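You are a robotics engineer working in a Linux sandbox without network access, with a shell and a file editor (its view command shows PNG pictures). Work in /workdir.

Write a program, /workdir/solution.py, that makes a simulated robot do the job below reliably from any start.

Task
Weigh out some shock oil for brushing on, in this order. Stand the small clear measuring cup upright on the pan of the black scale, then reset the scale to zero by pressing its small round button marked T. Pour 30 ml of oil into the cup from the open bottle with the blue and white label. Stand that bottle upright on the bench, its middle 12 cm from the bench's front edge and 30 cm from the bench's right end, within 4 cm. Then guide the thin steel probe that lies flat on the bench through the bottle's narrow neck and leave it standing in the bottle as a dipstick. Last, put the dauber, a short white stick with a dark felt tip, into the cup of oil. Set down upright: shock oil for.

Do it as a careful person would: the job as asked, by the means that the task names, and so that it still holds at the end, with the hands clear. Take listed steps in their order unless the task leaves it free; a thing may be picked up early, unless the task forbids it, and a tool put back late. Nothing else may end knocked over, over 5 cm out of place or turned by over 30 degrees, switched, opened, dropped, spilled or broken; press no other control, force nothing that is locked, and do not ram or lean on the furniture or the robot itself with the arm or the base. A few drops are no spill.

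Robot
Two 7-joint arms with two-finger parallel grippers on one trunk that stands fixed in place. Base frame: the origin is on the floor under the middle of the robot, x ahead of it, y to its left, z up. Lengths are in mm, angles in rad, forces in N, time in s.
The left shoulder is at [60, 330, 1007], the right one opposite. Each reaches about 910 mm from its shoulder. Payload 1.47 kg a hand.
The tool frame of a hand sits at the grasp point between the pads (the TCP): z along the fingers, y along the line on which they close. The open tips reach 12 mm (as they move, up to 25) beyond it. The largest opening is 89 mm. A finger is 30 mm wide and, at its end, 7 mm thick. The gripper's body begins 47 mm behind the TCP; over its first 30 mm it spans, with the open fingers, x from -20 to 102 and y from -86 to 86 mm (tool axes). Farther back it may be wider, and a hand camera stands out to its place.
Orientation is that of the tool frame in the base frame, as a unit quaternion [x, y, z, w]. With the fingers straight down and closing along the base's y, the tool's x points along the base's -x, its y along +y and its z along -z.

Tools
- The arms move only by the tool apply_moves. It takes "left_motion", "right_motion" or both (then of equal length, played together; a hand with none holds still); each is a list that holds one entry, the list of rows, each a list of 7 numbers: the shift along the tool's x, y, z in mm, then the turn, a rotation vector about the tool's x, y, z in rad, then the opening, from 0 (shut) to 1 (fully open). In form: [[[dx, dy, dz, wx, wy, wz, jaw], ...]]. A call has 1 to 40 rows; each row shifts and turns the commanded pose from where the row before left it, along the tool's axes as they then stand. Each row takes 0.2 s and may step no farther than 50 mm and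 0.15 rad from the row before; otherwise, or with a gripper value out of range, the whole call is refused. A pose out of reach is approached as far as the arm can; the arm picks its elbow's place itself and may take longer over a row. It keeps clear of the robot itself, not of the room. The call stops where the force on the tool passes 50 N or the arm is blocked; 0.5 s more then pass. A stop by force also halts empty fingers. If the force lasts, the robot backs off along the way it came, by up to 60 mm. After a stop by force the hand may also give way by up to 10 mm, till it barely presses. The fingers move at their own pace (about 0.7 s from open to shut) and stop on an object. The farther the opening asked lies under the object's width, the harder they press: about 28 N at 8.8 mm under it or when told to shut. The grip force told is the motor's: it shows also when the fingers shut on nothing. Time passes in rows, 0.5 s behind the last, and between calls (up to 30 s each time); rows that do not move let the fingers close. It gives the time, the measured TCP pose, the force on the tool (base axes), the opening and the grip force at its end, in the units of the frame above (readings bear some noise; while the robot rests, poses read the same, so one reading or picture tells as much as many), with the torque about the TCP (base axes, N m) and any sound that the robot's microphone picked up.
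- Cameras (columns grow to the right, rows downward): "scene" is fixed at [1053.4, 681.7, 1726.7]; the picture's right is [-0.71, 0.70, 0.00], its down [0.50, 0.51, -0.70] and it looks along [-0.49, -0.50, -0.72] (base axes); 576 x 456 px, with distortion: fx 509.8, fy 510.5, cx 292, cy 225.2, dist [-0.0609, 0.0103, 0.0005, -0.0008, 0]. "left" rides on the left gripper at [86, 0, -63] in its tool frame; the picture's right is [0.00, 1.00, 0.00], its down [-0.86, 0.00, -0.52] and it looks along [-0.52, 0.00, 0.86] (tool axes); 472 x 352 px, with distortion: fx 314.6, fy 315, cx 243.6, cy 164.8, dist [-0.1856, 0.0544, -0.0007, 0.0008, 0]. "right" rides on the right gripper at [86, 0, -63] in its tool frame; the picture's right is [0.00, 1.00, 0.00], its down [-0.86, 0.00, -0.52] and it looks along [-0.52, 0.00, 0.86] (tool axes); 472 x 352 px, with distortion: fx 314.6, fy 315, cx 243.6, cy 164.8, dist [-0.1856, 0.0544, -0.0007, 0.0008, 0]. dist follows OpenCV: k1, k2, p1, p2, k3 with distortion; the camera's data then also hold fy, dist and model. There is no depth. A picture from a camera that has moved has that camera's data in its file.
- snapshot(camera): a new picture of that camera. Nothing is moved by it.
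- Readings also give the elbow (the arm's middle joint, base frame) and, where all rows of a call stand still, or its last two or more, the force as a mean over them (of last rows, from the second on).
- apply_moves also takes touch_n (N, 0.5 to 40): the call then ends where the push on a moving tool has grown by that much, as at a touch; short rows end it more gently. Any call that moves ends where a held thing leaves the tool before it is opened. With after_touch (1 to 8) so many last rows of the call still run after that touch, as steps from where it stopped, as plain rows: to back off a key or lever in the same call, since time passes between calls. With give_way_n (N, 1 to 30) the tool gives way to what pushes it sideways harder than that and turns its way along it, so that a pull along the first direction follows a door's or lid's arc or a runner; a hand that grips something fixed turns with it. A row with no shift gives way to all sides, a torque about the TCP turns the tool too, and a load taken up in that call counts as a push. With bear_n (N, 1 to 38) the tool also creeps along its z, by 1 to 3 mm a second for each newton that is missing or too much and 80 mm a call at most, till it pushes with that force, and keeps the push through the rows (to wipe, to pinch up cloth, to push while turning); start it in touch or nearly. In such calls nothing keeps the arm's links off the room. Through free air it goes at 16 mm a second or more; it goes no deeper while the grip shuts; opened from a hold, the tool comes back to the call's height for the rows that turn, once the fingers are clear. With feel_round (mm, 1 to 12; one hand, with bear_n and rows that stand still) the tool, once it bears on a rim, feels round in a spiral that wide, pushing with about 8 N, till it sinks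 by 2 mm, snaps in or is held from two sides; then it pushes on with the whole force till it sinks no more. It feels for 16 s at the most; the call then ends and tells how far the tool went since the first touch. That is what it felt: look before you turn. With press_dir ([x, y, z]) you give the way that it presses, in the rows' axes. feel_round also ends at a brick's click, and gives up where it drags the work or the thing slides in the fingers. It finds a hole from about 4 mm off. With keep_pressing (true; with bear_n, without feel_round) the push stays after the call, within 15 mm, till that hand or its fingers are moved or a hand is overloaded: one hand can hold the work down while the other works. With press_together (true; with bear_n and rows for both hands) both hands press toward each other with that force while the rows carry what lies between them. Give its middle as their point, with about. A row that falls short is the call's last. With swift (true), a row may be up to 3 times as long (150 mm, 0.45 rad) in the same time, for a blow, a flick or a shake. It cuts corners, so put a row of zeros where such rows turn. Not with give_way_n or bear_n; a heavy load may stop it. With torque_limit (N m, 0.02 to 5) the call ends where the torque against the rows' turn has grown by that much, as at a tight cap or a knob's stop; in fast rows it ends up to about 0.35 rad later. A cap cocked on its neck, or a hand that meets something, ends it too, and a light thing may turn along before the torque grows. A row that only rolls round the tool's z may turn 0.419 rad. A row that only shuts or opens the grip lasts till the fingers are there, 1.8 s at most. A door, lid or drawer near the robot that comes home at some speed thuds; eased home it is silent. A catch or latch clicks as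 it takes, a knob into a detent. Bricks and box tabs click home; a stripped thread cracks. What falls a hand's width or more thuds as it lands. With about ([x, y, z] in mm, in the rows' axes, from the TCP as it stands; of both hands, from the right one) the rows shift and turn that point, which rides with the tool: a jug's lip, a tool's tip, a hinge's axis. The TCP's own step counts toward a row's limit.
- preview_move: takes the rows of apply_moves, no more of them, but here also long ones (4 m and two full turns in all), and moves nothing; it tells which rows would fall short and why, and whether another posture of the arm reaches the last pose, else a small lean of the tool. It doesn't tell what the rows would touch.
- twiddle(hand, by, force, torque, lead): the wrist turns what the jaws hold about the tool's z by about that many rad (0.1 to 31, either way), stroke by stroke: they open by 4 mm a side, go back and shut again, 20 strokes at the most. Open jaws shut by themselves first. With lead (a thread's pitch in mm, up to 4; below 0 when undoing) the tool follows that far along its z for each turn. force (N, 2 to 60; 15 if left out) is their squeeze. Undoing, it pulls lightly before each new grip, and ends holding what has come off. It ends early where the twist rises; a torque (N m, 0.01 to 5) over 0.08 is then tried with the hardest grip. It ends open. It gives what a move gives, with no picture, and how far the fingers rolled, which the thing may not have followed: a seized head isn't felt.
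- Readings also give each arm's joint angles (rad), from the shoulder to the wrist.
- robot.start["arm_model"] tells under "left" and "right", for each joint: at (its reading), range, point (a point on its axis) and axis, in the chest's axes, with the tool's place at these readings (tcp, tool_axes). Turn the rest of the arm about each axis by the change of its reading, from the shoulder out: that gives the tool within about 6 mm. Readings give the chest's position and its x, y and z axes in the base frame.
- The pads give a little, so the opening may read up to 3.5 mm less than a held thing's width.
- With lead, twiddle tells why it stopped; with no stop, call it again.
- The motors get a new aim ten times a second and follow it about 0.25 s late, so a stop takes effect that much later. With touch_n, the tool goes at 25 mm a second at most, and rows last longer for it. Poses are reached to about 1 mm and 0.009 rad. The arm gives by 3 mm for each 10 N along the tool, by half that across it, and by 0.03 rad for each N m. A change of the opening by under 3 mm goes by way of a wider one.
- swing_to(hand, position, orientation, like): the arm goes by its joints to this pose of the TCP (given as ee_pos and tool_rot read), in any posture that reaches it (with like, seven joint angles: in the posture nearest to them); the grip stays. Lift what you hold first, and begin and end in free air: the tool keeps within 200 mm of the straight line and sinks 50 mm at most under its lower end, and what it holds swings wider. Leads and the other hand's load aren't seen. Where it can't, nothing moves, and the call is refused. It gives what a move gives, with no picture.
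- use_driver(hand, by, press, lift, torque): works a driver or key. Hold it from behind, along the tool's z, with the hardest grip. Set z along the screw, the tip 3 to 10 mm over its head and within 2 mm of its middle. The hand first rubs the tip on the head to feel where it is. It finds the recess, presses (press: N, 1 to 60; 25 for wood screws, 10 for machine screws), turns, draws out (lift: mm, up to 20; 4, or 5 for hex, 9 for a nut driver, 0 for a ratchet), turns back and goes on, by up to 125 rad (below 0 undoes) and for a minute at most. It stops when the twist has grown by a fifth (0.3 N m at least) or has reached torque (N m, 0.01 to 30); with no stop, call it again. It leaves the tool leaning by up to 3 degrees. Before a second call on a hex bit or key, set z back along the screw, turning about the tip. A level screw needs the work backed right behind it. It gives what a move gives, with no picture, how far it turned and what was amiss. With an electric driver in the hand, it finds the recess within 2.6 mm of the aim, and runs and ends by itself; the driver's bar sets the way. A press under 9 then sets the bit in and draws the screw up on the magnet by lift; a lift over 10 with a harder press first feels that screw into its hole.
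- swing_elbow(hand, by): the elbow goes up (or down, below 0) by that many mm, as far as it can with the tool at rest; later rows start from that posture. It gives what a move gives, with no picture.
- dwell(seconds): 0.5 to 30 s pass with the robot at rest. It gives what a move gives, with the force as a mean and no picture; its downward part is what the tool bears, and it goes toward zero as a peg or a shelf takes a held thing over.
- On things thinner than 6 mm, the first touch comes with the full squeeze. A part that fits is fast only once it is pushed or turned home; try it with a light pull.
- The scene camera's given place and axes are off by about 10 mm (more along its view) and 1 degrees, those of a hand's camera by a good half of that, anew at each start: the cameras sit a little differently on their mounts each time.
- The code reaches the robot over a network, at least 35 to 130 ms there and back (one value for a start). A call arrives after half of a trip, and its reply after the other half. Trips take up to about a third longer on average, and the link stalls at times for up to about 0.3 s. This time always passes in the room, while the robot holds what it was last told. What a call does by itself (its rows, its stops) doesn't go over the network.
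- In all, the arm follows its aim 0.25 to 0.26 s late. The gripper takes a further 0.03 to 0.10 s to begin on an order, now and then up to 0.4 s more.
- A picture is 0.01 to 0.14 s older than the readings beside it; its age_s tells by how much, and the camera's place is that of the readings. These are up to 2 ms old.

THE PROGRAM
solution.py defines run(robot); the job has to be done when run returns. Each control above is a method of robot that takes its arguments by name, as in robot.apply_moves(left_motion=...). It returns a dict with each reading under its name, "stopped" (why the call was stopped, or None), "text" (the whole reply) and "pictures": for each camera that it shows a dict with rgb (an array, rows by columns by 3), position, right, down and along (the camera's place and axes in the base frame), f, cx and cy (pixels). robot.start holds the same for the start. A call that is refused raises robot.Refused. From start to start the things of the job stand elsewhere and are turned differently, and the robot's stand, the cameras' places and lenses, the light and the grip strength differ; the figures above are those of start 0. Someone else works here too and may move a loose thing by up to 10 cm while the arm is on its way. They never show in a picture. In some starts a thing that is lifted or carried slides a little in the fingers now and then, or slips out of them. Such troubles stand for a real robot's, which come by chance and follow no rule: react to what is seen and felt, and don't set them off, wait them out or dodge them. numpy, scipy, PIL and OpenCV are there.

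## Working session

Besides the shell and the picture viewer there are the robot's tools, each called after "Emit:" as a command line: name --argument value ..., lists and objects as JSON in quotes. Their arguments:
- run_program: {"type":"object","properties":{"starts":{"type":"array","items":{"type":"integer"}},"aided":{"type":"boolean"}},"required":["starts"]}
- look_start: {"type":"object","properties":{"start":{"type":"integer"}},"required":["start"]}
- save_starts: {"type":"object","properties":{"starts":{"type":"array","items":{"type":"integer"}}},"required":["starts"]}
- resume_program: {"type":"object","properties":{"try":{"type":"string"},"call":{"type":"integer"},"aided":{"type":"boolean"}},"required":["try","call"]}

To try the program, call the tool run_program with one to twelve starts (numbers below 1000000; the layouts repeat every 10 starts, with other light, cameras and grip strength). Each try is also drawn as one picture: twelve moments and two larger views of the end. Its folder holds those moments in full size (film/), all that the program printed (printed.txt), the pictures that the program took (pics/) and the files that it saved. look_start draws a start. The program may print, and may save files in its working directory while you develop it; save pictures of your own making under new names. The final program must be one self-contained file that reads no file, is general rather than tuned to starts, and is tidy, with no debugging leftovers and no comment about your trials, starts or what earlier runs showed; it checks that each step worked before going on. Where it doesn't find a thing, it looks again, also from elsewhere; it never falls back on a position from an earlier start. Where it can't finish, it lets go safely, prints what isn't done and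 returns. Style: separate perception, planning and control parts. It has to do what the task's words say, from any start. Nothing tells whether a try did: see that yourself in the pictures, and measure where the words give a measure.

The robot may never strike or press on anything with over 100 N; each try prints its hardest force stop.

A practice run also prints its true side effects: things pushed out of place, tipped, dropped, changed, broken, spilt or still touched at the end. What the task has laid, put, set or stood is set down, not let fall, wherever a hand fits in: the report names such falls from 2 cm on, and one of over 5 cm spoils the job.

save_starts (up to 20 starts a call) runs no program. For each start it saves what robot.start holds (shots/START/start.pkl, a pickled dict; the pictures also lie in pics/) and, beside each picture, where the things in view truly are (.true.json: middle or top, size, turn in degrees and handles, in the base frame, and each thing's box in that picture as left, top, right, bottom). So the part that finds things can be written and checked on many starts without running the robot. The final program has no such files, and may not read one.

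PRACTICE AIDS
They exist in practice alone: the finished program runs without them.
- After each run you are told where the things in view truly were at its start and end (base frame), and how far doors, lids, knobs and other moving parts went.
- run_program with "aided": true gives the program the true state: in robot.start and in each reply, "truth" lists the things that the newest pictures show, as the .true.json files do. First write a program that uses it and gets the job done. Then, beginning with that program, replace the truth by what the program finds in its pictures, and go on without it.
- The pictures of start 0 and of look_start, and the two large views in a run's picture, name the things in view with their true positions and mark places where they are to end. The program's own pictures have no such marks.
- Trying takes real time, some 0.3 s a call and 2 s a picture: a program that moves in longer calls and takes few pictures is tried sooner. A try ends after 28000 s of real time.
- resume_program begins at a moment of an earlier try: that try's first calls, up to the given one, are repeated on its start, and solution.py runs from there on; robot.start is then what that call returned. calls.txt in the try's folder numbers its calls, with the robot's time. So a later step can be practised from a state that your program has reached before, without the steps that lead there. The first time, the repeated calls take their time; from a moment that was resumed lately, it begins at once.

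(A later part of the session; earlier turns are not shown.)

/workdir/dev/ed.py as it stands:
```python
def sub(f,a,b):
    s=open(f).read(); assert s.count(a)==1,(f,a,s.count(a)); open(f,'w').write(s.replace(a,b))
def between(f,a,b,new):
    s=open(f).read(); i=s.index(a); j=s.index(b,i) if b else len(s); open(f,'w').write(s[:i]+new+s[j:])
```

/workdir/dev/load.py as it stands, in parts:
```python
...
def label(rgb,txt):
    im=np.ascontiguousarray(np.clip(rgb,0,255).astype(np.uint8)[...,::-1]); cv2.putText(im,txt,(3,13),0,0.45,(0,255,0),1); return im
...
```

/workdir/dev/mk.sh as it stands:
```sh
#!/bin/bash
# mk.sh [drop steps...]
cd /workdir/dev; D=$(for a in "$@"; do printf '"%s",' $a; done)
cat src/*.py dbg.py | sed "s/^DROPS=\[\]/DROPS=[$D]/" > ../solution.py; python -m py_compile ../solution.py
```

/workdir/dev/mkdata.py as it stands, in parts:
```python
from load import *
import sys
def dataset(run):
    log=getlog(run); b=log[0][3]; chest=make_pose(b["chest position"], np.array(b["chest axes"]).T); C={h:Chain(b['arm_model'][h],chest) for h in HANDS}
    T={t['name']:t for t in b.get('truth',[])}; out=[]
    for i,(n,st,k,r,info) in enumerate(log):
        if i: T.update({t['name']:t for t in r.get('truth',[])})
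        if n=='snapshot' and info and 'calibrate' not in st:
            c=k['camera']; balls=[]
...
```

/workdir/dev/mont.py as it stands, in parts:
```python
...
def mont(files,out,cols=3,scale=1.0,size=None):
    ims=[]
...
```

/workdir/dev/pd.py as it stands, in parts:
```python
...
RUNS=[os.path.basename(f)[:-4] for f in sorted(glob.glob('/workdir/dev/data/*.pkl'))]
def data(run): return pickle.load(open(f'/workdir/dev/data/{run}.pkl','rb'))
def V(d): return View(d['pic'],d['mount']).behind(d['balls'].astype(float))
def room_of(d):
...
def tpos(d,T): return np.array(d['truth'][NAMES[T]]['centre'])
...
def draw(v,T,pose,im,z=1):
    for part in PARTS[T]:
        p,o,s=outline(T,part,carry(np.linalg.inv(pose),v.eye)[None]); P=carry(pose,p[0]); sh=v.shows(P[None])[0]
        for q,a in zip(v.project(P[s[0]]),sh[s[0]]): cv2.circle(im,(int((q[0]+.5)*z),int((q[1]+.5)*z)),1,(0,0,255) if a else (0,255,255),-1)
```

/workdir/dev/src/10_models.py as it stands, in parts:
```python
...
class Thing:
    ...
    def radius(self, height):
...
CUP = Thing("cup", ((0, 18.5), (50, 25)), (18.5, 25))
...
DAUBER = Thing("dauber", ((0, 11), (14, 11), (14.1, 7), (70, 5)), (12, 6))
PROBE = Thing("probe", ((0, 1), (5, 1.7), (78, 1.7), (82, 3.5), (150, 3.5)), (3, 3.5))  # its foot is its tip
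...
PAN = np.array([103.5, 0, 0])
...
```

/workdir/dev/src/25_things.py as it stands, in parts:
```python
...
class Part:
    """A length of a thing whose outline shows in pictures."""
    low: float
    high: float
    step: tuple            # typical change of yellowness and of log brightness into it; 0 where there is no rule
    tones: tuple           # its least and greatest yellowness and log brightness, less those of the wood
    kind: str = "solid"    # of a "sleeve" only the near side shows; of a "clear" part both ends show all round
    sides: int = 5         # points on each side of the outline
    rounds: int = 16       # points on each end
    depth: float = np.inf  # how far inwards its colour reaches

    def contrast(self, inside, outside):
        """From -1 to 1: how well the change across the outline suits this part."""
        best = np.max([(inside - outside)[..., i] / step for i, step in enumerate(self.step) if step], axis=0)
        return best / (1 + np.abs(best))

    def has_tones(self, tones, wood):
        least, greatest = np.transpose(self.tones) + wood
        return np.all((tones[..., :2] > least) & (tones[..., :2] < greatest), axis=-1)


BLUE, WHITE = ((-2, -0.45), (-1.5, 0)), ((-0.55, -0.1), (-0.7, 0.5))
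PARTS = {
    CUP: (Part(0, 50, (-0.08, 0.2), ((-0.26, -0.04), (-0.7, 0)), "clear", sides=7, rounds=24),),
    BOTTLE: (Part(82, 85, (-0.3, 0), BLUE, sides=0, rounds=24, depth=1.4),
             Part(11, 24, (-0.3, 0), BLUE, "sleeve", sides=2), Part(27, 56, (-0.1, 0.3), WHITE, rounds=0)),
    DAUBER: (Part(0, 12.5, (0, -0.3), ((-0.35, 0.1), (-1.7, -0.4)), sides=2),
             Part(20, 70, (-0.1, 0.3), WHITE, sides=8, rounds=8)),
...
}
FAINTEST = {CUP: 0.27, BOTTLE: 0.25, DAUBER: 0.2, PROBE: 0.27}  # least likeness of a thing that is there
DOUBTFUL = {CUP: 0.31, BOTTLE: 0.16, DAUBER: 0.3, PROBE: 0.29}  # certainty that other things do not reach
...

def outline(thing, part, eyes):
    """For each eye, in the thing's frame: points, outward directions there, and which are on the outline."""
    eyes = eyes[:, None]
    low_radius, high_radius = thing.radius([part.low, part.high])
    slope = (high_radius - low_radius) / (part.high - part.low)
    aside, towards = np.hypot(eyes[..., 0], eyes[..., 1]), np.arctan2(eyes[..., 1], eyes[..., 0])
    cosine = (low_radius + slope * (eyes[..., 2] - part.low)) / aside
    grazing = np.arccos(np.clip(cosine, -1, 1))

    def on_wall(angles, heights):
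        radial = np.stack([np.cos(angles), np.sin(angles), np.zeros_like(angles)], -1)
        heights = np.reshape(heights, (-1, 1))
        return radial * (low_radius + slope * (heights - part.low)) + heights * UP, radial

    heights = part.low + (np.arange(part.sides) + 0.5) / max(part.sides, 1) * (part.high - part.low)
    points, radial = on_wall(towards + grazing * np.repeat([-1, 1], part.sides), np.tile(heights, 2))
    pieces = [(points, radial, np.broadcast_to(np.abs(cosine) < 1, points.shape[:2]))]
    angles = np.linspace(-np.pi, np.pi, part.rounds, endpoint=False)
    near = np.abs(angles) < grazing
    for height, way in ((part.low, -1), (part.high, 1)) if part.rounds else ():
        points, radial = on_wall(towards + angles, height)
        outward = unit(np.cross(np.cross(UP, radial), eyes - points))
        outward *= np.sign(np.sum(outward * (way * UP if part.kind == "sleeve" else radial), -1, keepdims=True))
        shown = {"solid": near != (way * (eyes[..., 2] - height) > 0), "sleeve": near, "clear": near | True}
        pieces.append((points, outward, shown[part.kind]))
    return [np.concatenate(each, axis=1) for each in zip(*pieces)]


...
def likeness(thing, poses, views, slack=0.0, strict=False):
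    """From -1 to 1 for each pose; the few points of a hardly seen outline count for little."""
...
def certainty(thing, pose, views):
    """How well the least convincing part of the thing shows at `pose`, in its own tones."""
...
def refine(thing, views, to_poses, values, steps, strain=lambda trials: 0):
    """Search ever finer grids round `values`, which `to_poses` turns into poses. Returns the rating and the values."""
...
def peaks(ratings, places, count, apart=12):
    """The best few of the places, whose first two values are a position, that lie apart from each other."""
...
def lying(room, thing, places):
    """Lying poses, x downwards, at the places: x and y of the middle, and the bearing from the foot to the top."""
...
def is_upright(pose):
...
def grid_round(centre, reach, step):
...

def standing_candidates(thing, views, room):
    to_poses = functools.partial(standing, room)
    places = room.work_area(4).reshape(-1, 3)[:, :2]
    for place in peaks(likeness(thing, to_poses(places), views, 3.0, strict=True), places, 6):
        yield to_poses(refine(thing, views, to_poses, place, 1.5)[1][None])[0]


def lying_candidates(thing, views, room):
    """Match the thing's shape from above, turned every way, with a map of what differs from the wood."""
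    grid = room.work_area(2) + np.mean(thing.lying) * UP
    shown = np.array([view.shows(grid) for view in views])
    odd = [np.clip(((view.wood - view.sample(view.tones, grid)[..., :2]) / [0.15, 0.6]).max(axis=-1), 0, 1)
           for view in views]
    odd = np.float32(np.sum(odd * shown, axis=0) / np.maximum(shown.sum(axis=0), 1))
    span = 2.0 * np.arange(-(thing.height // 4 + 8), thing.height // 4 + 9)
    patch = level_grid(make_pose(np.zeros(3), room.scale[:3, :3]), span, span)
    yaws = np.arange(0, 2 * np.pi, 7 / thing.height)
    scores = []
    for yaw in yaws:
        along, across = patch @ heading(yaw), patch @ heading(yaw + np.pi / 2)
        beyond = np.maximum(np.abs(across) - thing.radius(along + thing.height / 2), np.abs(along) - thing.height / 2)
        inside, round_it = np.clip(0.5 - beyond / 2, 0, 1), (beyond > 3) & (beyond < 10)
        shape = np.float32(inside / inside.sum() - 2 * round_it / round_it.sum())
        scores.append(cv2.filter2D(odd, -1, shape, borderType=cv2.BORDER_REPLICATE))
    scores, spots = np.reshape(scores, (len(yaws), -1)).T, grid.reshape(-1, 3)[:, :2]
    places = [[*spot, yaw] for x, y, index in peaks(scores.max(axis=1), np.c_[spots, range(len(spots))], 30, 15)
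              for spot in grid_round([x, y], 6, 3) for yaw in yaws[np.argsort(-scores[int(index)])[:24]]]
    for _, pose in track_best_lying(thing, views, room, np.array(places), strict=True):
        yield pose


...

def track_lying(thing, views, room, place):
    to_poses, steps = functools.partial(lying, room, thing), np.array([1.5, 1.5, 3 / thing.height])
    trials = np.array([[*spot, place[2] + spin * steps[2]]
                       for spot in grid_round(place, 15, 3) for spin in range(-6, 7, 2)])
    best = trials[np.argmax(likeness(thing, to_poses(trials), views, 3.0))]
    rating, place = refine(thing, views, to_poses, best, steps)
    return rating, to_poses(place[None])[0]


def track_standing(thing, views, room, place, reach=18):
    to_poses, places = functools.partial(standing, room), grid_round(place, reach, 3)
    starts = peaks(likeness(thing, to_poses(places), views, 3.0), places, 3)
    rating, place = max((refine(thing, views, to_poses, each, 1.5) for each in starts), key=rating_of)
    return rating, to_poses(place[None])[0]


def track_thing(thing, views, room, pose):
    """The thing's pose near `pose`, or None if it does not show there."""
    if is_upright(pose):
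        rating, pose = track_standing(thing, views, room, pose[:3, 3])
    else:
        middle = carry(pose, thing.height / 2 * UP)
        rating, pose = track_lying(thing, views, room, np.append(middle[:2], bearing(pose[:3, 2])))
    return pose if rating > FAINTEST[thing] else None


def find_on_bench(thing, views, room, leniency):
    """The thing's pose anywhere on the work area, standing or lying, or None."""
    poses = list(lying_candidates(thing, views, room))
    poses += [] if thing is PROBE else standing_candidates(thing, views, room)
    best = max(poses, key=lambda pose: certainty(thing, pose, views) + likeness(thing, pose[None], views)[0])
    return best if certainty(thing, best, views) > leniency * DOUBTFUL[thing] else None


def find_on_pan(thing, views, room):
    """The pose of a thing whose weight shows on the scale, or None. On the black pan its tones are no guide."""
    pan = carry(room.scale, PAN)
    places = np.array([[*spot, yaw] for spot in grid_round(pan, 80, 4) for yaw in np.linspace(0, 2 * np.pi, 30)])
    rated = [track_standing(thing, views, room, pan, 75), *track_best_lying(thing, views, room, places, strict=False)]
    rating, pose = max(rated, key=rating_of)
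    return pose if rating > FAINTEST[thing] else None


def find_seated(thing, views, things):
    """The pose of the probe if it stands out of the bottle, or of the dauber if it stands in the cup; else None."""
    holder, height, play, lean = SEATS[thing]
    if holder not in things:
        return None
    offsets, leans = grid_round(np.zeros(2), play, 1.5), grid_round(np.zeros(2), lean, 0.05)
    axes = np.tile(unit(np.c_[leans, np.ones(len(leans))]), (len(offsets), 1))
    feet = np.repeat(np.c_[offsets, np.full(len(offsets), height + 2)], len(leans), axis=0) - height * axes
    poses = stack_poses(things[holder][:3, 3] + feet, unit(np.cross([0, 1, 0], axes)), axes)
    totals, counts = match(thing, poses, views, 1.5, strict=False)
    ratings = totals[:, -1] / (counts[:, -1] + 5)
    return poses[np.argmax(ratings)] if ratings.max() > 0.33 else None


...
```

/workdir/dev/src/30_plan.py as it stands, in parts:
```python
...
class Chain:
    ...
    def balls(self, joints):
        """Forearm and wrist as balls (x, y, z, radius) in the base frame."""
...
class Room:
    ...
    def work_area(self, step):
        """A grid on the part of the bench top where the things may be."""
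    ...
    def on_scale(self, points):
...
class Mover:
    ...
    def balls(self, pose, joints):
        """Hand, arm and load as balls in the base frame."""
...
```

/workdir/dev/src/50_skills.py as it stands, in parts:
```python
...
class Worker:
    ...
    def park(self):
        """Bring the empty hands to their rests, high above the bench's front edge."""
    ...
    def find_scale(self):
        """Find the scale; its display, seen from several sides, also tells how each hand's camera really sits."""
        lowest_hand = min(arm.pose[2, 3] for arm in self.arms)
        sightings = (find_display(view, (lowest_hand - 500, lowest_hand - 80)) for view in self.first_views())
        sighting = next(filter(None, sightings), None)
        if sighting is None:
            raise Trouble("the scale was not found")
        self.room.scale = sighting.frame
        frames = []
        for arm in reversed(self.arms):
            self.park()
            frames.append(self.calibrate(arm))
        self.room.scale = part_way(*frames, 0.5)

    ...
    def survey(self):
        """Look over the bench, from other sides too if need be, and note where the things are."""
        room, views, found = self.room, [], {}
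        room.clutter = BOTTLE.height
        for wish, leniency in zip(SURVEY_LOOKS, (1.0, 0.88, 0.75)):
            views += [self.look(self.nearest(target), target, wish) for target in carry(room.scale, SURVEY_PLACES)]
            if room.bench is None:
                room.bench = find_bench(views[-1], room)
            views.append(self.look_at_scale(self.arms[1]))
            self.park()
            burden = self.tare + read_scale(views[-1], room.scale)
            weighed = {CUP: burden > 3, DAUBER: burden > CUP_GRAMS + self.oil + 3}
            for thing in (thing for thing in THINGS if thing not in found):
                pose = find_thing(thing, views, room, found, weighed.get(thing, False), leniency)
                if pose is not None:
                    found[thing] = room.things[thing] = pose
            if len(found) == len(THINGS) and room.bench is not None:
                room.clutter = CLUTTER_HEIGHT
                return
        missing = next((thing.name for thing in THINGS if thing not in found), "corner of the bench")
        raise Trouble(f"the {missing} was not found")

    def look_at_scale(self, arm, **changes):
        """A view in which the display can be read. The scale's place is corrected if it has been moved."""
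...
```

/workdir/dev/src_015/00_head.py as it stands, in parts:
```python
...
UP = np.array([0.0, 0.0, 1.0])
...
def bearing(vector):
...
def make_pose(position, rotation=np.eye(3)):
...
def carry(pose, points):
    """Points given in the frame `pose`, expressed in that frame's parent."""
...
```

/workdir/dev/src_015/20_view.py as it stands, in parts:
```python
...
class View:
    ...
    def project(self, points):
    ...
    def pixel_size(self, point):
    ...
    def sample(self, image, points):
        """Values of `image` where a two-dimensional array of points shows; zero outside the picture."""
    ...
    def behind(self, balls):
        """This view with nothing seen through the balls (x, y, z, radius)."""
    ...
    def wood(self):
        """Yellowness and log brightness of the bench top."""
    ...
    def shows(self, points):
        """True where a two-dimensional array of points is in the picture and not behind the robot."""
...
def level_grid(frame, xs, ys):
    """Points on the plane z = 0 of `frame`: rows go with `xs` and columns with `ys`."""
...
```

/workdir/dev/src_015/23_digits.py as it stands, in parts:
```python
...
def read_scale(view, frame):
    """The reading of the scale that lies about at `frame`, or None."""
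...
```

```bash
cd /workdir/dev; cat > t_p2.py <<'E'
from pd import *
ims=[]
for run in ('14.3','14.6','14.9','15.12','17.0','17.1','17.2','17.3'):
    D=[d for d in data(run) if 'look_at_scale' in d['st']]
    for d in D[:1]+D[-1:]:
        v=V(d); room=room_of(d)
        g=level_grid(room.scale,np.arange(30,180,5.),np.arange(-75,76,5.)); t=v.sample(v.tones,g)[...,:2].reshape(-1,2)-v.wood
        tp=tpos(d,CUP); c=v.sample(v.tones,(tp+np.outer([-15,0,15],UP))[None])[0,:,:2]-v.wood
        print(run,d['i'],'pan',np.percentile(t[:,0],[10,50,90]),np.percentile(t[:,1],[10,50,80]),'cup',c.mean(0) if room.on_scale(tp) else '')
    ims.append(label(D[-1]['pic']['rgb'],run))
mont(ims[:3]+ims[5:],'../tmp/m.png',3,size=(472,352))
E
python t_p2.py
```

```text
14.3 83 pan [-0.41 -0.39 -0.32] [-1.1  -1.02 -0.76] cup [-0.33 -0.55]
14.3 278 pan [-0.41 -0.39 -0.27] [-1.13 -1.04 -0.83] cup [-0.24 -0.43]
14.6 69 pan [-0.4  -0.38 -0.31] [-1.12 -1.02 -0.73] cup [-0.32 -0.55]
14.6 298 pan [-0.43 -0.42 -0.31] [-1.09 -1.01 -0.72] cup [-0.34 -0.61]
14.9 100 pan [-0.43 -0.41 -0.33] [-1.11 -1.03 -0.69] cup [-0.34 -0.55]
14.9 296 pan [-0.42 -0.4  -0.28] [-1.16 -1.06 -0.79] cup [-0.26 -0.39]
15.12 76 pan [-0.41 -0.39 -0.33] [-1.14 -1.04 -0.72] cup [-0.34 -0.58]
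15.12 536 pan [-0.43 -0.42 -0.36] [-1.09 -1.02 -0.71] cup [-0.36 -0.58]
17.0 92 pan [-0.44 -0.42 -0.41] [-1.07 -1.01 -0.98] cup 
17.0 196 pan [-0.44 -0.43 -0.41] [-1.06 -1.01 -0.98] cup 
17.1 92 pan [-0.44 -0.43 -0.41] [-1.07 -1.01 -0.97] cup 
17.1 142 pan [-0.44 -0.43 -0.41] [-1.07 -1.01 -0.97] cup 
17.2 110 pan [-0.43 -0.41 -0.33] [-1.14 -1.05 -0.75] cup [-0.34 -0.57]
17.2 309 pan [-0.44 -0.43 -0.32] [-1.12 -1.05 -0.75] cup [-0.35 -0.63]
17.3 92 pan [-0.43 -0.41 -0.36] [-1.2  -1.05 -0.99] cup [-0.33 -0.54]
17.3 385 pan [-0.42 -0.39 -0.32] [-1.22 -1.07 -0.73] cup [-0.28 -0.61]
```

View /workdir/tmp/m.png

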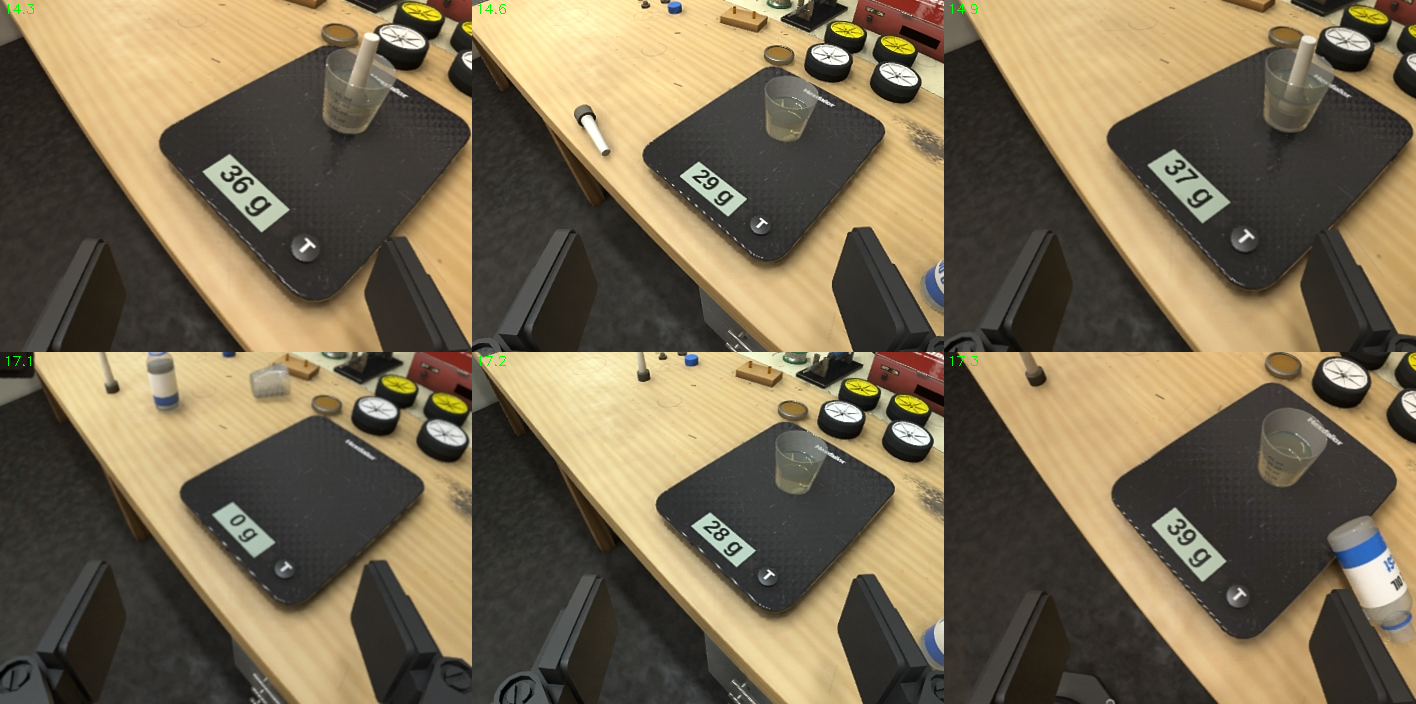

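```bash
cd /workdir/dev; python - <<'E'
from pd import *
ims=[]
for d in data('14.6'):
    t=d['truth']['felt dauber']
    if t['tilt']>30 and 'felt dauber' in d['seen'] and not d['info']['load']:
        v=V(d); q=v.project(tpos(d,DAUBER)).astype(int); s=int(50/v.pixel_size(tpos(d,DAUBER)))
        if 0<q[0]-s and q[0]+s<472 and 0<q[1]-s and q[1]+s<352:
            ims.append((s,label(cv2.resize(d['pic']['rgb'][q[1]-s:q[1]+s,q[0]-s:q[0]+s],(300,300),interpolation=cv2.INTER_CUBIC),str(d['i']))))
            p=track_thing(DAUBER,[v],room_of(d),d['info']['things']['dauber']) if 'dauber' in d['info']['things'] else None
            if p is not None:
                h=np.array([2,5,8,11,13,16,20.]); P=carry(p,np.c_[-DAUBER.radius(h),0*h,h]); print(d['i'],(v.sample(v.tones,P[None])[0,:,:2]-v.wood).T.round(2).tolist())
print(len(ims)); ims.sort(key=lambda e:-e[0]); mont([i for s,i in ims[:4]],'../tmp/m.png',4,size=(300,300))
E
```

```text
266 [[-0.11999999731779099, -0.20999999344348907, -0.2800000011920929, -0.28999999165534973, -0.28999999165534973, -0.3499999940395355, -0.4099999964237213], [-0.10999999940395355, -0.41999998688697815, -0.4300000071525574, -0.4300000071525574, -0.4300000071525574, -0.3700000047683716, 0.23000000417232513]]
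272 [[-0.17000000178813934, -0.2800000011920929, -0.28999999165534973, -0.28999999165534973, -0.28999999165534973, -0.38999998569488525, -0.4099999964237213], [-0.46000000834465027, -0.5099999904632568, -0.5099999904632568, -0.5099999904632568, -0.5099999904632568, 0.019999999552965164, 0.1899999976158142]]
274 [[-0.23000000417232513, -0.30000001192092896, -0.30000001192092896, -0.30000001192092896, -0.30000001192092896, -0.4099999964237213, -0.41999998688697815], [-0.4399999976158142, -0.46000000834465027, -0.4699999988079071, -0.4699999988079071, -0.49000000953674316, 0.05000000074505806, 0.2199999988079071]]
290 [[-0.30000001192092896, -0.28999999165534973, -0.30000001192092896, -0.30000001192092896, -0.3199999928474426, -0.4000000059604645, -0.41999998688697815], [-0.5, -0.5099999904632568, -0.5, -0.5199999809265137, -0.3799999952316284, 0.10999999940395355, 0.1599999964237213]]
298 [[-0.12999999523162842, -0.20999999344348907, -0.2800000011920929, -0.28999999165534973, -0.28999999165534973, -0.36000001430511475, -0.4000000059604645], [-0.09000000357627869, -0.4000000059604645, -0.41999998688697815, -0.4099999964237213, -0.4099999964237213, -0.3700000047683716, 0.18000000715255737]]
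306 [[-0.1899999976158142, -0.28999999165534973, -0.28999999165534973, -0.28999999165534973, -0.28999999165534973, -0.4000000059604645, -0.4099999964237213], [-0.49000000953674316, -0.5199999809265137, -0.5199999809265137, -0.5299999713897705, -0.5400000214576721, -0.019999999552965164, 0.18000000715255737]]
308 [[-0.23000000417232513, -0.30000001192092896, -0.30000001192092896, -0.3100000023841858, -0.30000001192092896, -0.4099999964237213, -0.41999998688697815], [-0.4300000071525574, -0.46000000834465027, -0.47999998927116394, -0.47999998927116394, -0.49000000953674316, 0.05999999865889549, 0.2199999988079071]]
8
```

View /workdir/tmp/m.png

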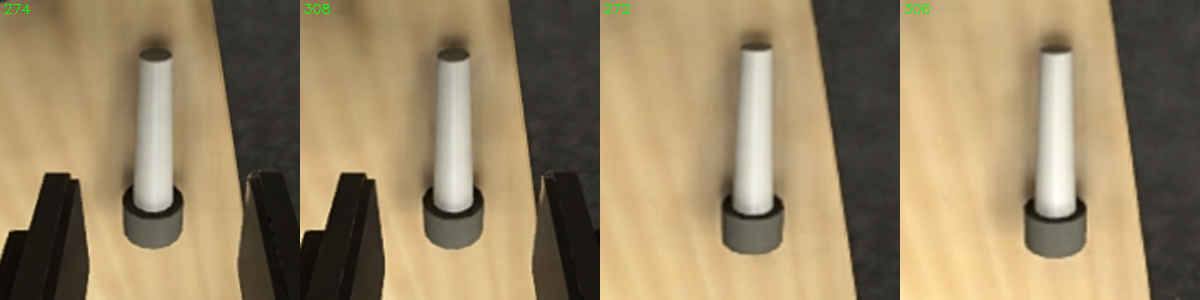

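```bash
cd /workdir/dev; python - <<'E'
from ed import *
f='src/25_things.py'
between(f,'def standing_candidates(','''    grid = room.work_area(2)''','''def standing_candidates(thing, views, room, places):
    to_poses = functools.partial(standing, room)
    starts = peaks(likeness(thing, to_poses(places), views, 3.0, strict=True), places, 6)
    return [to_poses(refine(thing, views, to_poses, place, 1.5)[1][None])[0] for place in starts]


def lying_candidates(thing, views, room, places):
    starts = peaks(likeness(thing, lying(room, thing, places), views, 3.0, strict=True), places, 4, 20)
    return [track_lying(thing, views, room, place)[1] for place in starts]


def lying_places(thing, views, room):
    """Places where the thing's shape from above, turned some way, fits a map of what differs from the wood."""
''')
between(f,'''    places = [[*spot, yaw] for x, y, index''','def track_lying','''    best = peaks(scores.max(axis=1), np.c_[spots, range(len(spots))], 30, 15)
    return np.array([[*spot, yaw] for x, y, index in best for spot in grid_round([x, y], 6, 3)
                     for yaw in yaws[np.argsort(-scores[int(index)])[:24]]])


''')
between(f,'def find_on_bench(','def find_seated','''def surest(thing, views, poses, least):
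    """The most convincing of the poses, or None if its certainty is below `least`."""
    best = max(poses, key=lambda pose: certainty(thing, pose, views) + likeness(thing, pose[None], views)[0])
    return best if certainty(thing, best, views) > least else None


def find_on_bench(thing, views, room, leniency):
    poses = lying_candidates(thing, views, room, lying_places(thing, views, room))
    if thing is not PROBE:
        poses += standing_candidates(thing, views, room, room.work_area(4).reshape(-1, 3)[:, :2])
    return surest(thing, views, poses, leniency * DOUBTFUL[thing])


def find_on_pan(thing, views, room, leniency):
    spots, thing = grid_round(carry(room.scale, PAN), 80, 4), ON_PAN[thing]
    places = np.array([[*spot, yaw] for spot in spots for yaw in np.arange(0, 2 * np.pi, 0.2)])
    poses = lying_candidates(thing, views, room, places) + standing_candidates(thing, views, room, spots)
    return surest(thing, views, poses, leniency * 0.2)


''')
sub(f,'FAINTEST = {','''ON_PAN = {thing: replace(thing, name=f"{thing.name} on the pan") for thing in (CUP, DAUBER)}
PARTS[ON_PAN[CUP]] = (replace(PARTS[CUP][0], tones=GREY),)
PARTS[ON_PAN[DAUBER]] = (replace(PARTS[DAUBER][0], step=(0, 0.2), tones=GREY), PARTS[DAUBER][1])
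FAINTEST = {''')
sub(f,'BLUE, WHITE = ((-2, -0.45), (-1.5, 0)), ((-0.55, -0.1), (-0.7, 0.5))','BLUE, WHITE, GREY = ((-2, -0.45), (-1.5, 0)), ((-0.55, -0.1), (-0.7, 0.5)), ((-0.43, -0.15), (-0.92, -0.25))')
between(f,'def track_thing(','def surest','''def track_thing(thing, views, room, pose):
    """The thing's pose near `pose`, or None if it does not show there."""
    middle = carry(pose, thing.height / 2 * UP)
    looks = ON_PAN.get(thing, thing) if room.on_scale(middle) else thing
    if is_upright(pose):
        rating, pose = track_standing(looks, views, room, middle)
    else:
        rating, pose = track_lying(looks, views, room, np.append(middle[:2], bearing(pose[:3, 2])))
    return pose if rating > FAINTEST[thing] else None


''')
sub(f,'def track_standing(thing, views, room, place, reach=18):','def track_standing(thing, views, room, place):')
sub(f,'grid_round(place, reach, 3)','grid_round(place, 18, 3)')
E
cat > t_p.py <<'E'
from pd import *
import sys
def rate(T,views,room,tp):
    spots, th = grid_round(carry(room.scale, PAN), 80, 4), ON_PAN[T]
    places = np.array([[*spot, yaw] for spot in spots for yaw in np.arange(0, 2 * np.pi, 0.2)])
    out=''
    for n,P in (('s',standing_candidates(th, views, room, spots)),('l',lying_candidates(th, views, room, places))):
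        c,l,p=max([(certainty(th,p,views),likeness(th,p[None],views)[0],p) for p in P],key=lambda e:e[0]+e[1])
        out+=f" {n}{c:.2f}+{l:.2f}@{np.linalg.norm(carry(p,T.height/2*UP)[:2]-tp[:2]):.0f}"
    return ('T' if room.on_scale(tp) else 'F')+out
if __name__=='__main__':
  for run in sys.argv[1:]:
    D=[d for d in data(run) if 'look_at_scale' in d['st']]
    for d in D[:1]+D[3:4]+D[-1:]:
        v=V(d); room=room_of(d); tp=tpos(d,CUP); vs=v.behind(CUP.balls(make_pose(tp-25*UP)))
        print(run,d['i'],'cup',rate(CUP,[v],room,tp),'   dauber',rate(DAUBER,[vs],room,tpos(d,DAUBER)))
E
python t_p.py 17.3 17.2 14.9 17.0 17.1 14.6
```

```text
17.3 92 cup T s0.38+0.39@1 l0.38+0.35@13    dauber F s0.00+0.16@276 l0.10+0.28@314
17.3 153 cup T s0.51+0.43@1 l0.40+0.30@6    dauber F s0.16+0.27@315 l0.16+0.20@304
17.3 385 cup T s0.29+0.42@1 l0.33+0.30@6    dauber F s0.10+0.20@373 l0.07+0.22@336
17.2 110 cup T s0.53+0.44@0 l0.39+0.31@5    dauber F s0.18+0.25@322 l0.21+0.21@312
17.2 250 cup T s0.51+0.45@1 l0.46+0.39@5    dauber F s0.18+0.21@350 l0.04+0.28@285
17.2 309 cup T s0.48+0.43@1 l0.44+0.38@6    dauber F s0.22+0.22@348 l0.08+0.24@324
14.9 100 cup T s0.49+0.41@3 l0.35+0.31@3    dauber F s0.08+0.25@223 l0.17+0.28@204
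14.9 296 cup T s0.45+0.43@3 l0.40+0.33@4    dauber T s0.28+0.23@7 l0.14+0.27@102
14.9 296 cup T s0.45+0.43@3 l0.40+0.33@4    dauber T s0.28+0.23@7 l0.14+0.27@102
17.0 92 cup F s-0.06+0.20@239 l-0.04+0.39@263    dauber F s-0.08+0.21@442 l-0.08+0.27@448
17.0 196 cup F s-0.07+0.37@275 l-0.07+0.37@263    dauber F s-0.08+0.22@443 l-0.08+0.29@447
17.1 92 cup F s-0.01+0.23@113 l-0.00+0.20@157    dauber F s-0.06+0.22@378 l0.00+0.30@378
17.1 142 cup F s-0.06+0.25@111 l-0.02+0.23@152    dauber F s-0.08+0.21@376 l-0.05+0.31@375
14.6 69 cup T s0.50+0.44@2 l0.37+0.30@5    dauber F s0.12+0.24@434 l0.20+0.23@421
14.6 266 cup T s0.45+0.43@2 l0.44+0.37@5    dauber F s0.20+0.25@238 l0.14+0.25@238
14.6 298 cup T s0.43+0.43@2 l0.43+0.36@5    dauber F s0.18+0.24@241 l0.10+0.28@235
```

```bash
cd /workdir/dev; python - <<'E'
from ed import *
f='src/25_things.py'
sub(f,'''def find_on_pan(thing, views, room, leniency):
''','''def find_on_pan(thing, views, room):
''')
sub(f,'surest(thing, views, poses, leniency * 0.2)','surest(thing, views, poses, 0.2)')
f='src/50_skills.py'
sub(f,'''            self.park()
            burden = self.tare + read_scale(views[-1], room.scale)
''','''            burden = self.tare + read_scale(views[-1], room.scale)
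            self.park()
            if burden > 3:
                views.append(self.look_at_scale(self.arms[0]))
                self.park()
''')
E
./mk.sh stand_cup_on_pan stand_probe_in_bottle put_dauber_in_cup
```

```text
(no output)
```

Emit:
run_program --starts '[0,1,2]' --aided true

```text
start 0: the program ran to its end; ended at 491 s after 210 calls; force stops 0; side effects: oil cup tipped; picture: runs/018_start0/film.png
truly, at the start (base frame, mm): measuring cup middle [692.0, 233.0, 885.0], turned 98.0 degrees; kitchen scale pan top [638.0, 0.0, 878.0], turned -90.0 degrees; kitchen scale tare button middle [534.0, -55.0, 879.0], slid to -0.0 (shut 0.0, open 2.0); shock oil bottle middle [581.0, 236.0, 909.0], turned -122.0 degrees; bench front top [605.0, 100.0, 860.0], turned -90.0 degrees; steel probe middle [575.0, -320.0, 863.0], turned -90.0 degrees; shock oil top [581.0, 236.0, 864.0], turned -122.0 degrees; felt dauber middle [492.0, 402.0, 895.0], turned -155.0 degrees; kitchen scale middle [620.0, 0.0, 869.0], turned -90.0 degrees
truly, at the end (base frame, mm): measuring cup middle [665.0, 162.0, 881.0], turned 125.0 degrees; kitchen scale pan top [638.0, 0.0, 878.0], turned -90.0 degrees; kitchen scale tare button middle [534.0, -55.0, 879.0], slid to -0.0 (shut 0.0, open 2.0); shock oil bottle middle [581.0, 236.0, 909.0], turned -122.0 degrees; bench front top [605.0, 100.0, 860.0], turned -90.0 degrees; steel probe middle [575.0, -320.0, 863.0], turned -90.0 degrees; shock oil top [581.0, 236.0, 864.0], turned -122.0 degrees; felt dauber middle [492.0, 402.0, 895.0], turned -155.0 degrees; pinion gear middle [747.0, 389.0, 865.0], turned -40.0 degrees; pinion gear middle [763.0, 428.0, 865.0], turned -90.0 degrees;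 oil bottle cap middle [770.0, 330.0, 867.0], turned -90.0 degrees; steering wheel of the transmitter middle [811.0, -218.0, 1016.0], turned to -0.0 degrees (shut 0.0, open 35.0); sponge middle [770.0, -253.0, 876.0]; pinion gear middle [786.0, 378.0, 865.0], turned 10.0 degrees
truly, parts that move: kitchen scale tare button slides from 0 (shut) to 2 (open) mm: -0 at the start, -0 to -0 on the way, -0 at the end; steering wheel of the transmitter turns from 0 (shut) to 35 (open) degrees: -0 at the start, -0 to -0 on the way, -0 at the end; transmitter switch slides from 0 (shut) to 8 (open) mm: 0 at the start, 0 to 0 on the way, 0 at the end
  [77] DROP stand_cup_on_pan 1 [679. 174. 955.]
  [77] stand_cup_on_pan/bring/travel/move: Mishap: the left arm stopped: emulated stand_cup_on_pan.
  [101] miss cup
  [122] stand_cup_on_pan/pick/reach_for/view: Mishap: the cup is not where it was.
  [144] miss cup
  [165] stand_cup_on_pan/pick/reach_for/view: Mishap: the cup is not where it was.
  [187] miss cup
  [208] stand_cup_on_pan/pick/reach_for/view: Mishap: the cup is not where it was.
Not done: stand cup on pan, reset scale, pour oil, stand bottle, stand probe in bottle, put dauber in cup.
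t 491 calls 210

start 1: the program ran to its end; ended at 585 s after 267 calls; force stops 0; side effects: oil cup tipped; picture: runs/018_start1/film.png
truly, at the start (base frame, mm): measuring cup middle [724.0, 264.0, 885.0], turned 153.0 degrees; kitchen scale pan top [688.0, 50.0, 878.0], turned -90.0 degrees; kitchen scale tare button middle [584.0, -5.0, 879.0], slid to -0.0 (shut 0.0, open 2.0); shock oil bottle middle [646.0, 298.0, 909.0], turned 146.0 degrees; bench front top [655.0, 150.0, 860.0], turned -90.0 degrees; steel probe middle [626.0, -270.0, 863.0], turned -90.0 degrees; shock oil top [646.0, 298.0, 864.0], turned 146.0 degrees; felt dauber middle [603.0, 405.0, 895.0], turned 143.0 degrees
truly, at the end (base frame, mm): measuring cup middle [698.0, 160.0, 888.0], turned 151.0 degrees; kitchen scale pan top [688.0, 50.0, 878.0], turned -90.0 degrees; kitchen scale tare button middle [584.0, -5.0, 879.0], slid to -0.0 (shut 0.0, open 2.0); shock oil bottle middle [646.0, 298.0, 909.0], turned 146.0 degrees; bench front top [655.0, 150.0, 860.0], turned -90.0 degrees; steel probe middle [626.0, -270.0, 863.0], turned -90.0 degrees; shock oil top [646.0, 298.0, 864.0], turned 146.0 degrees; felt dauber middle [603.0, 405.0, 895.0], turned 143.0 degrees
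truly, parts that move: kitchen scale tare button slides from 0 (shut) to 2 (open) mm: -0 at the start, -0 to -0 on the way, -0 at the end; steering wheel of the transmitter turns from 0 (shut) to 35 (open) degrees: -0 at the start, -0 to -0 on the way, -0 at the end; transmitter switch slides from 0 (shut) to 8 (open) mm: 0 at the start, 0 to 0 on the way, 0 at the end; battery hatch turns from 0 (shut) to 150 (open) degrees: -0 at the start, -0 to -0 on the way, -0 at the end
  [77] DROP stand_cup_on_pan 3 [703. 140. 955.]
  [77] stand_cup_on_pan/bring/travel/move: Mishap: the left arm stopped: emulated stand_cup_on_pan.
  [103] miss cup
  [123] miss cup
  [143] miss cup
  [142] survey/park/travel/move: Mishap: the cup was not found.
  [165] miss cup
  [164] err search probe [-8.7 -0.7  0.4] 1
  [185] miss cup
  [205] miss cup
  [204] survey/park/travel/move: Mishap: the cup was not found.
  [227] miss cup
  [247] miss cup
  [267] miss cup
  [266] survey/park/travel/move: Mishap: the cup was not found.
Not done: stand cup on pan, reset scale, pour oil, stand bottle, stand probe in bottle, put dauber in cup.
t 585 calls 267

start 2: the program ran to its end; ended at 593 s after 259 calls; force stops 0; side effects: oil cup tipped; oil cup was dropped, not set down; picture: runs/018_start2/film.png
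truly, at the start (base frame, mm): measuring cup middle [662.0, 175.0, 885.0], turned 145.0 degrees; kitchen scale pan top [688.0, 0.0, 878.0], turned -90.0 degrees; kitchen scale tare button middle [584.0, -55.0, 879.0], slid to -0.0 (shut 0.0, open 2.0); shock oil bottle middle [783.0, 186.0, 909.0], turned 147.0 degrees; bench front top [655.0, 100.0, 860.0], turned -90.0 degrees; steel probe middle [626.0, -320.0, 863.0], turned -90.0 degrees; shock oil top [783.0, 186.0, 864.0], turned 147.0 degrees; felt dauber middle [724.0, 343.0, 895.0], turned -67.0 degrees; kitchen scale middle [670.0, 0.0, 869.0], turned -90.0 degrees
truly, at the end (base frame, mm): measuring cup middle [702.0, 186.0, 881.0], turned 131.0 degrees; kitchen scale pan top [688.0, 0.0, 878.0], turned -90.0 degrees; kitchen scale tare button middle [584.0, -55.0, 879.0], slid to -0.0 (shut 0.0, open 2.0); shock oil bottle middle [783.0, 186.0, 909.0], turned 147.0 degrees; bench front top [655.0, 100.0, 860.0], turned -90.0 degrees; steel probe middle [626.0, -320.0, 863.0], turned -90.0 degrees; shock oil top [783.0, 186.0, 864.0], turned 147.0 degrees; felt dauber middle [724.0, 343.0, 895.0], turned -67.0 degrees
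truly, parts that move: kitchen scale tare button slides from 0 (shut) to 2 (open) mm: -0 at the start, -0 to -0 on the way, -0 at the end; steering wheel of the transmitter turns from 0 (shut) to 35 (open) degrees: -0 at the start, -0 to -0 on the way, -0 at the end; transmitter switch slides from 0 (shut) to 8 (open) mm: 0 at the start, 0 to 0 on the way, 0 at the end; battery hatch turns from 0 (shut) to 150 (open) degrees: -0 at the start, -0 to -0 on the way, -0 at the end
  [75] DROP stand_cup_on_pan 2 [676.  87. 954.]
  [75] stand_cup_on_pan/bring/travel/move: Mishap: the left arm stopped: emulated stand_cup_on_pan.
  [99] miss cup
  [119] miss cup
  [138] survey/park/travel/move: Mishap: the left arm has no clear way to the cup.
  [159] miss cup
  [179] miss cup
  [198] survey/park/travel/move: Mishap: the left arm has no clear way to the cup.
  [219] miss cup
  [239] miss cup
  [258] survey/park/travel/move: Mishap: the left arm has no clear way to the cup.
Not done: stand cup on pan, reset scale, pour oil, stand bottle, stand probe in bottle, put dauber in cup.
t 593 calls 259
```

```bash
cd /workdir/dev; python mkdata.py 18.0 18.1 18.2; python - <<'E'
from pd import *
for run in ('18.0','18.1','18.2'):
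    print(run,[(d['i'],d['st'][-22:-5].replace('/look','').replace('survey','S'),tuple(tpos(d,CUP).astype(int).tolist()),d['truth']['measuring cup']['tilt']) for d in data(run) if 80<d['i']<125 and d['cam']=='left'])
E
```

```text
18.0 35
18.1 44
18.2 44
18.0 [(84, 'S', (665, 162, 881), 83), (88, 'S', (665, 162, 881), 83), (104, 'S', (665, 162, 881), 83), (106, 'S', (665, 162, 881), 83), (122, 'an/pick/reach_for', (665, 162, 881), 83)]
18.1 [(84, 'S', (698, 160, 888), 55), (88, 'S', (698, 160, 888), 55), (106, 'S', (698, 160, 888), 55), (108, 'S', (698, 160, 888), 55)]
18.2 [(82, 'S', (702, 186, 881), 84), (84, 'S', (702, 186, 881), 84), (102, 'S', (702, 186, 881), 84), (104, 'S', (702, 186, 881), 84), (122, 'S', (702, 186, 881), 84), (124, 'S', (702, 186, 881), 84)]
```

```bash
cd /workdir/dev; python - <<'E'
from pd import *
ims=[]
for run,idx in (('18.0',(88,106,122)),('18.1',(88,108)),('18.2',(84,104,124))):
    D={d['i']:d for d in data(run)}
    for i in idx:
        d=D[i]; v=V(d); q=v.project(tpos(d,CUP)).astype(int); s=int(70/v.pixel_size(tpos(d,CUP)))
        im=np.pad(d['pic']['rgb'],((200,200),(200,200),(0,0)))[q[1]+200-s:q[1]+200+s,q[0]+200-s:q[0]+200+s]
        ims.append(label(cv2.resize(im,(350,350),interpolation=cv2.INTER_CUBIC),f'{run} {i}'))
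d=next(d for d in data('18.0') if d['i']==122); p=d['info']['things']['cup']; print(p[:3,3],p[:3,2],carry(p,25*UP))
v=V(d); print(track_lying(CUP,[v],room_of(d),np.r_[carry(p,25*UP)[:2],bearing(p[:3,2])]))
mont(ims,'../tmp/m.png',4,size=(350,350))
E
```

```text
[674.69 182.06 878.84] [-0.39 -0.91  0.13] [664.98 159.25 882.07]
(np.float64(0.26454265697582346), array([[ -0.05,   0.93,  -0.37, 672.85],
       [ -0.12,  -0.38,  -0.92, 184.46],
       [ -0.99,  -0.  ,   0.13, 878.84],
       [  0.  ,   0.  ,   0.  ,   1.  ]]))
```

View /workdir/tmp/m.png

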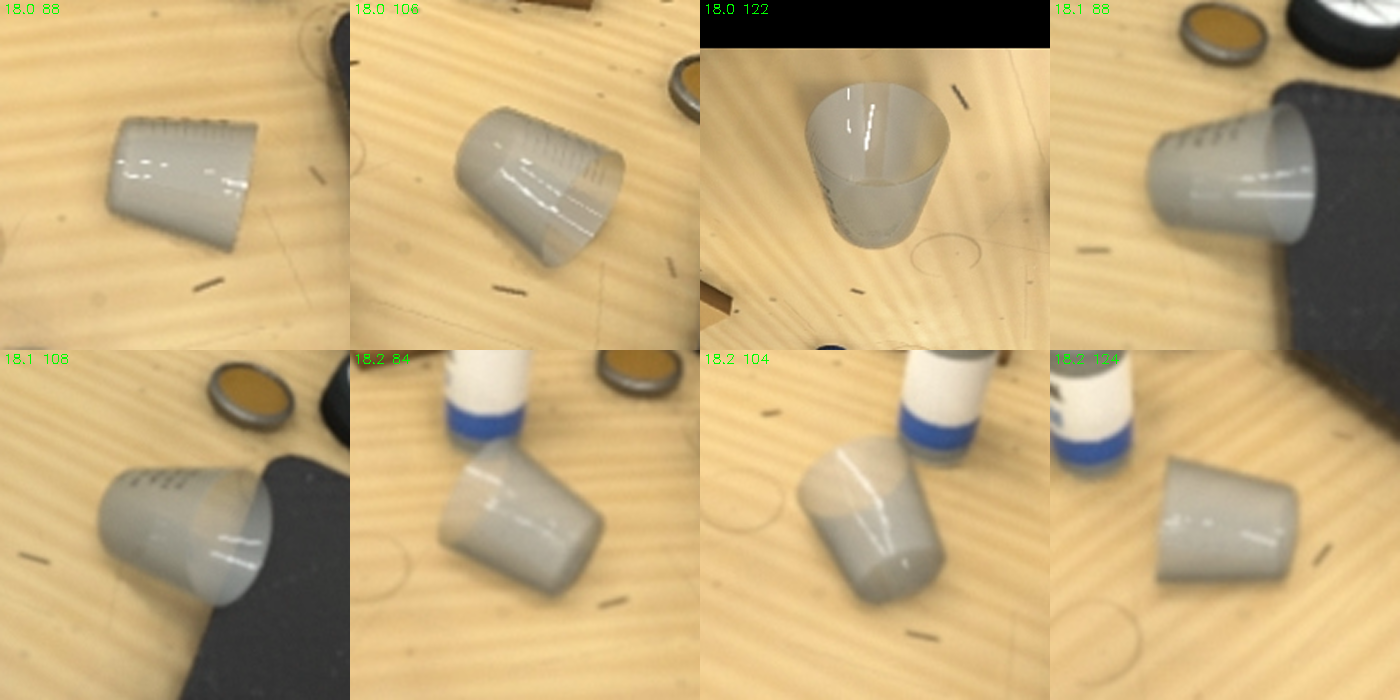

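```bash
cd /workdir/dev; cat > t_c.py <<'E'
from pd import *
import load,collections
base=PARTS[CUP][0]
VAR={'clear':base,'solid':replace(base,kind='solid'),'solidw':replace(base,kind='solid',tones=((-0.34,-0.04),(-0.7,0.08))),'clearw':replace(base,tones=((-0.34,-0.04),(-0.7,0.08)))}
R=collections.defaultdict(list); tones=[]
for run in RUNS:
    n=0
    for d in data(run):
        t=d['truth']['measuring cup']
        if 'measuring cup' not in d['seen'] or any(l[0]=='cup' for l in d['info']['load'].values()): continue
        v=V(d); room=room_of(d); tp=tpos(d,CUP)
        if 10<t['tilt']<75 or not v.shows(tp[None,None]+0.)[0,0] and 'reach' not in d['st']: continue
        kind=('pan' if room.on_scale(tp) else 'lying' if t['tilt']>30 else 'stand')+('-near' if 'reach' in d['st'] else '')
        n+=1
        if kind=='pan' and n%4 or n>40: continue
        if kind.startswith('lying'): tones.append(v.sample(v.tones,(tp+np.array([[0,0,0],[8,0,0],[0,8,0],[-8,0,0],[0,-8,0]]))[None])[0,:,:2]-v.wood)
        for name,part in VAR.items():
            PARTS[CUP]=(part,)
            if t['tilt']>30: r,p=max((track_lying(CUP,[v],room,np.r_[tp[:2],y]) for y in np.arange(0,6.28,0.7)),key=rating_of)
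            else: r,p=track_standing(CUP,[v],room,tp+[5,-4,0])
            R[kind,name].append((r,certainty(CUP,p,[v]),np.linalg.norm(carry(p,25*UP)[:2]-tp[:2])))
print(np.percentile(np.vstack(tones),[5,50,95],axis=0).T)
for k in sorted(R):
    a=np.array(R[k]); print(k,len(a),'like',np.percentile(a[:,0],[3,20,50]),'cert',np.percentile(a[:,1],[3,20,50]),'err',np.percentile(a[:,2],[50,90,100]))
E
timeout 570 python t_c.py
```

```text
[[-0.37 -0.33 -0.1 ]
 [-0.19 -0.09  0.08]]
('lying', 'clear') 63 like [0.29 0.3  0.31] cert [0.19 0.24 0.31] err [ 2.73 16.82 20.31]
('lying', 'clearw') 63 like [0.29 0.3  0.31] cert [0.22 0.29 0.32] err [ 2.73 16.82 20.31]
('lying', 'solid') 63 like [0.34 0.36 0.41] cert [0.   0.29 0.42] err [1.88 3.02 5.05]
('lying', 'solidw') 63 like [0.34 0.36 0.41] cert [0.   0.36 0.45] err [1.88 3.02 5.05]
('lying-near', 'clear') 6 like [0.22 0.22 0.23] cert [0.   0.   0.14] err [ 4.46 18.01 18.1 ]
('lying-near', 'clearw') 6 like [0.22 0.22 0.23] cert [0.   0.   0.18] err [ 4.46 18.01 18.1 ]
('lying-near', 'solid') 6 like [0.23 0.24 0.26] cert [0.   0.   0.18] err [4.05 7.66 9.07]
('lying-near', 'solidw') 6 like [0.23 0.24 0.26] cert [0.   0.   0.21] err [4.05 7.66 9.07]
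('pan', 'clear') 64 like [0.27 0.38 0.42] cert [-0.09 -0.09  0.02] err [1.1  2.58 3.73]
('pan', 'clearw') 64 like [0.27 0.38 0.42] cert [-0.09  0.    0.24] err [1.1  2.58 3.73]
('pan', 'solid') 64 like [0.31 0.43 0.49] cert [-0.09  0.    0.02] err [1.37 2.22 3.45]
('pan', 'solidw') 64 like [0.31 0.43 0.49] cert [-0.06  0.    0.32] err [1.37 2.22 3.45]
('pan-near', 'clear') 151 like [0. 0. 0.] cert [-0.04  0.    0.  ] err [25.55 25.55 28.72]
('pan-near', 'clearw') 151 like [0. 0. 0.] cert [0. 0. 0.] err [25.55 25.55 28.72]
('pan-near', 'solid') 151 like [0. 0. 0.] cert [0. 0. 0.] err [25.55 25.55 28.92]
('pan-near', 'solidw') 151 like [0. 0. 0.] cert [0. 0. 0.] err [25.55 25.55 28.92]
('stand', 'clear') 46 like [0.28 0.3  0.32] cert [0.14 0.28 0.36] err [ 2.04  3.46 27.78]
('stand', 'clearw') 46 like [0.28 0.3  0.32] cert [0.14 0.31 0.38] err [ 2.04  3.46 27.78]
('stand', 'solid') 46 like [0.26 0.29 0.34] cert [0.   0.27 0.36] err [3.19 5.9  7.56]
('stand', 'solidw') 46 like [0.26 0.29 0.34] cert [0.   0.27 0.38] err [3.19 5.9  7.56]
('stand-near', 'clear') 68 like [0.38 0.43 0.45] cert [0.3  0.41 0.47] err [0.64 1.26 1.7 ]
('stand-near', 'clearw') 68 like [0.38 0.43 0.45] cert [0.51 0.58 0.6 ] err [0.64 1.26 1.7 ]
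('stand-near', 'solid') 68 like [0.34 0.41 0.43] cert [0.   0.4  0.45] err [0.64 1.27 1.85]
('stand-near', 'solidw') 68 like [0.34 0.41 0.43] cert [0.   0.57 0.59] err [0.64 1.27 1.85]
```

```bash
cd /workdir/dev; python - <<'E'
from ed import *
f='src/25_things.py'
sub(f,'def outline(thing, part, eyes):','def outline(thing, part, eyes, upright):')
sub(f,'''        shown = {"solid": near != (way * (eyes[..., 2] - height) > 0), "sleeve": near, "clear": near | True}
        pieces.append((points, outward, shown[part.kind]))
''','''        edge = near != (way * (eyes[..., 2] - height) > 0)
        pieces.append((points, outward, {"solid": edge, "sleeve": near, "clear": edge | upright}[part.kind]))
''')
sub(f,'outline(thing, part, eyes)\n','outline(thing, part, eyes, is_upright(poses[0]))\n')
sub(f,'of a "clear" part both ends show all round','an upright "clear" part shows both ends whole')
sub(f,'((-0.26, -0.04), (-0.7, 0)), "clear"','((-0.38, -0.04), (-0.7, 0.1)), "clear"')
sub('pd.py','carry(np.linalg.inv(pose),v.eye)[None])','carry(np.linalg.inv(pose),v.eye)[None],is_upright(pose))')
E
python - <<'E'
from pd import *
ims=[]
for run in RUNS:
  for d in data(run) if run[:2] in('17','18') else ():
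    if 'reach' in d['st'] and d['truth']['measuring cup']['tilt']>75 and len(ims)<6:
        v=V(d); room=room_of(d); tp=tpos(d,CUP)
        r,p=max((track_lying(CUP,[v],room,np.r_[tp[:2],y]) for y in np.arange(0,6.28,0.7)),key=rating_of)
        im=label(d['pic']['rgb'],f"{run} {d['i']} {r:.2f}"); draw(v,CUP,p,im); ims.append(im); print(run,d['i'],carry(p,25*UP)-tp)
mont([ims[0],ims[3]],'../tmp/m.png',2,size=(708,528))
E
```

```text
17.1 100 [ 3.   -4.88  0.88]
17.1 125 [7.88 4.5  0.88]
17.1 150 [ 3.38 -5.25  0.88]
18.0 122 [-1.5  -0.75  1.07]
18.0 165 [-1.5  -1.12  1.07]
18.0 208 [-2.25 -0.75  1.07]
```

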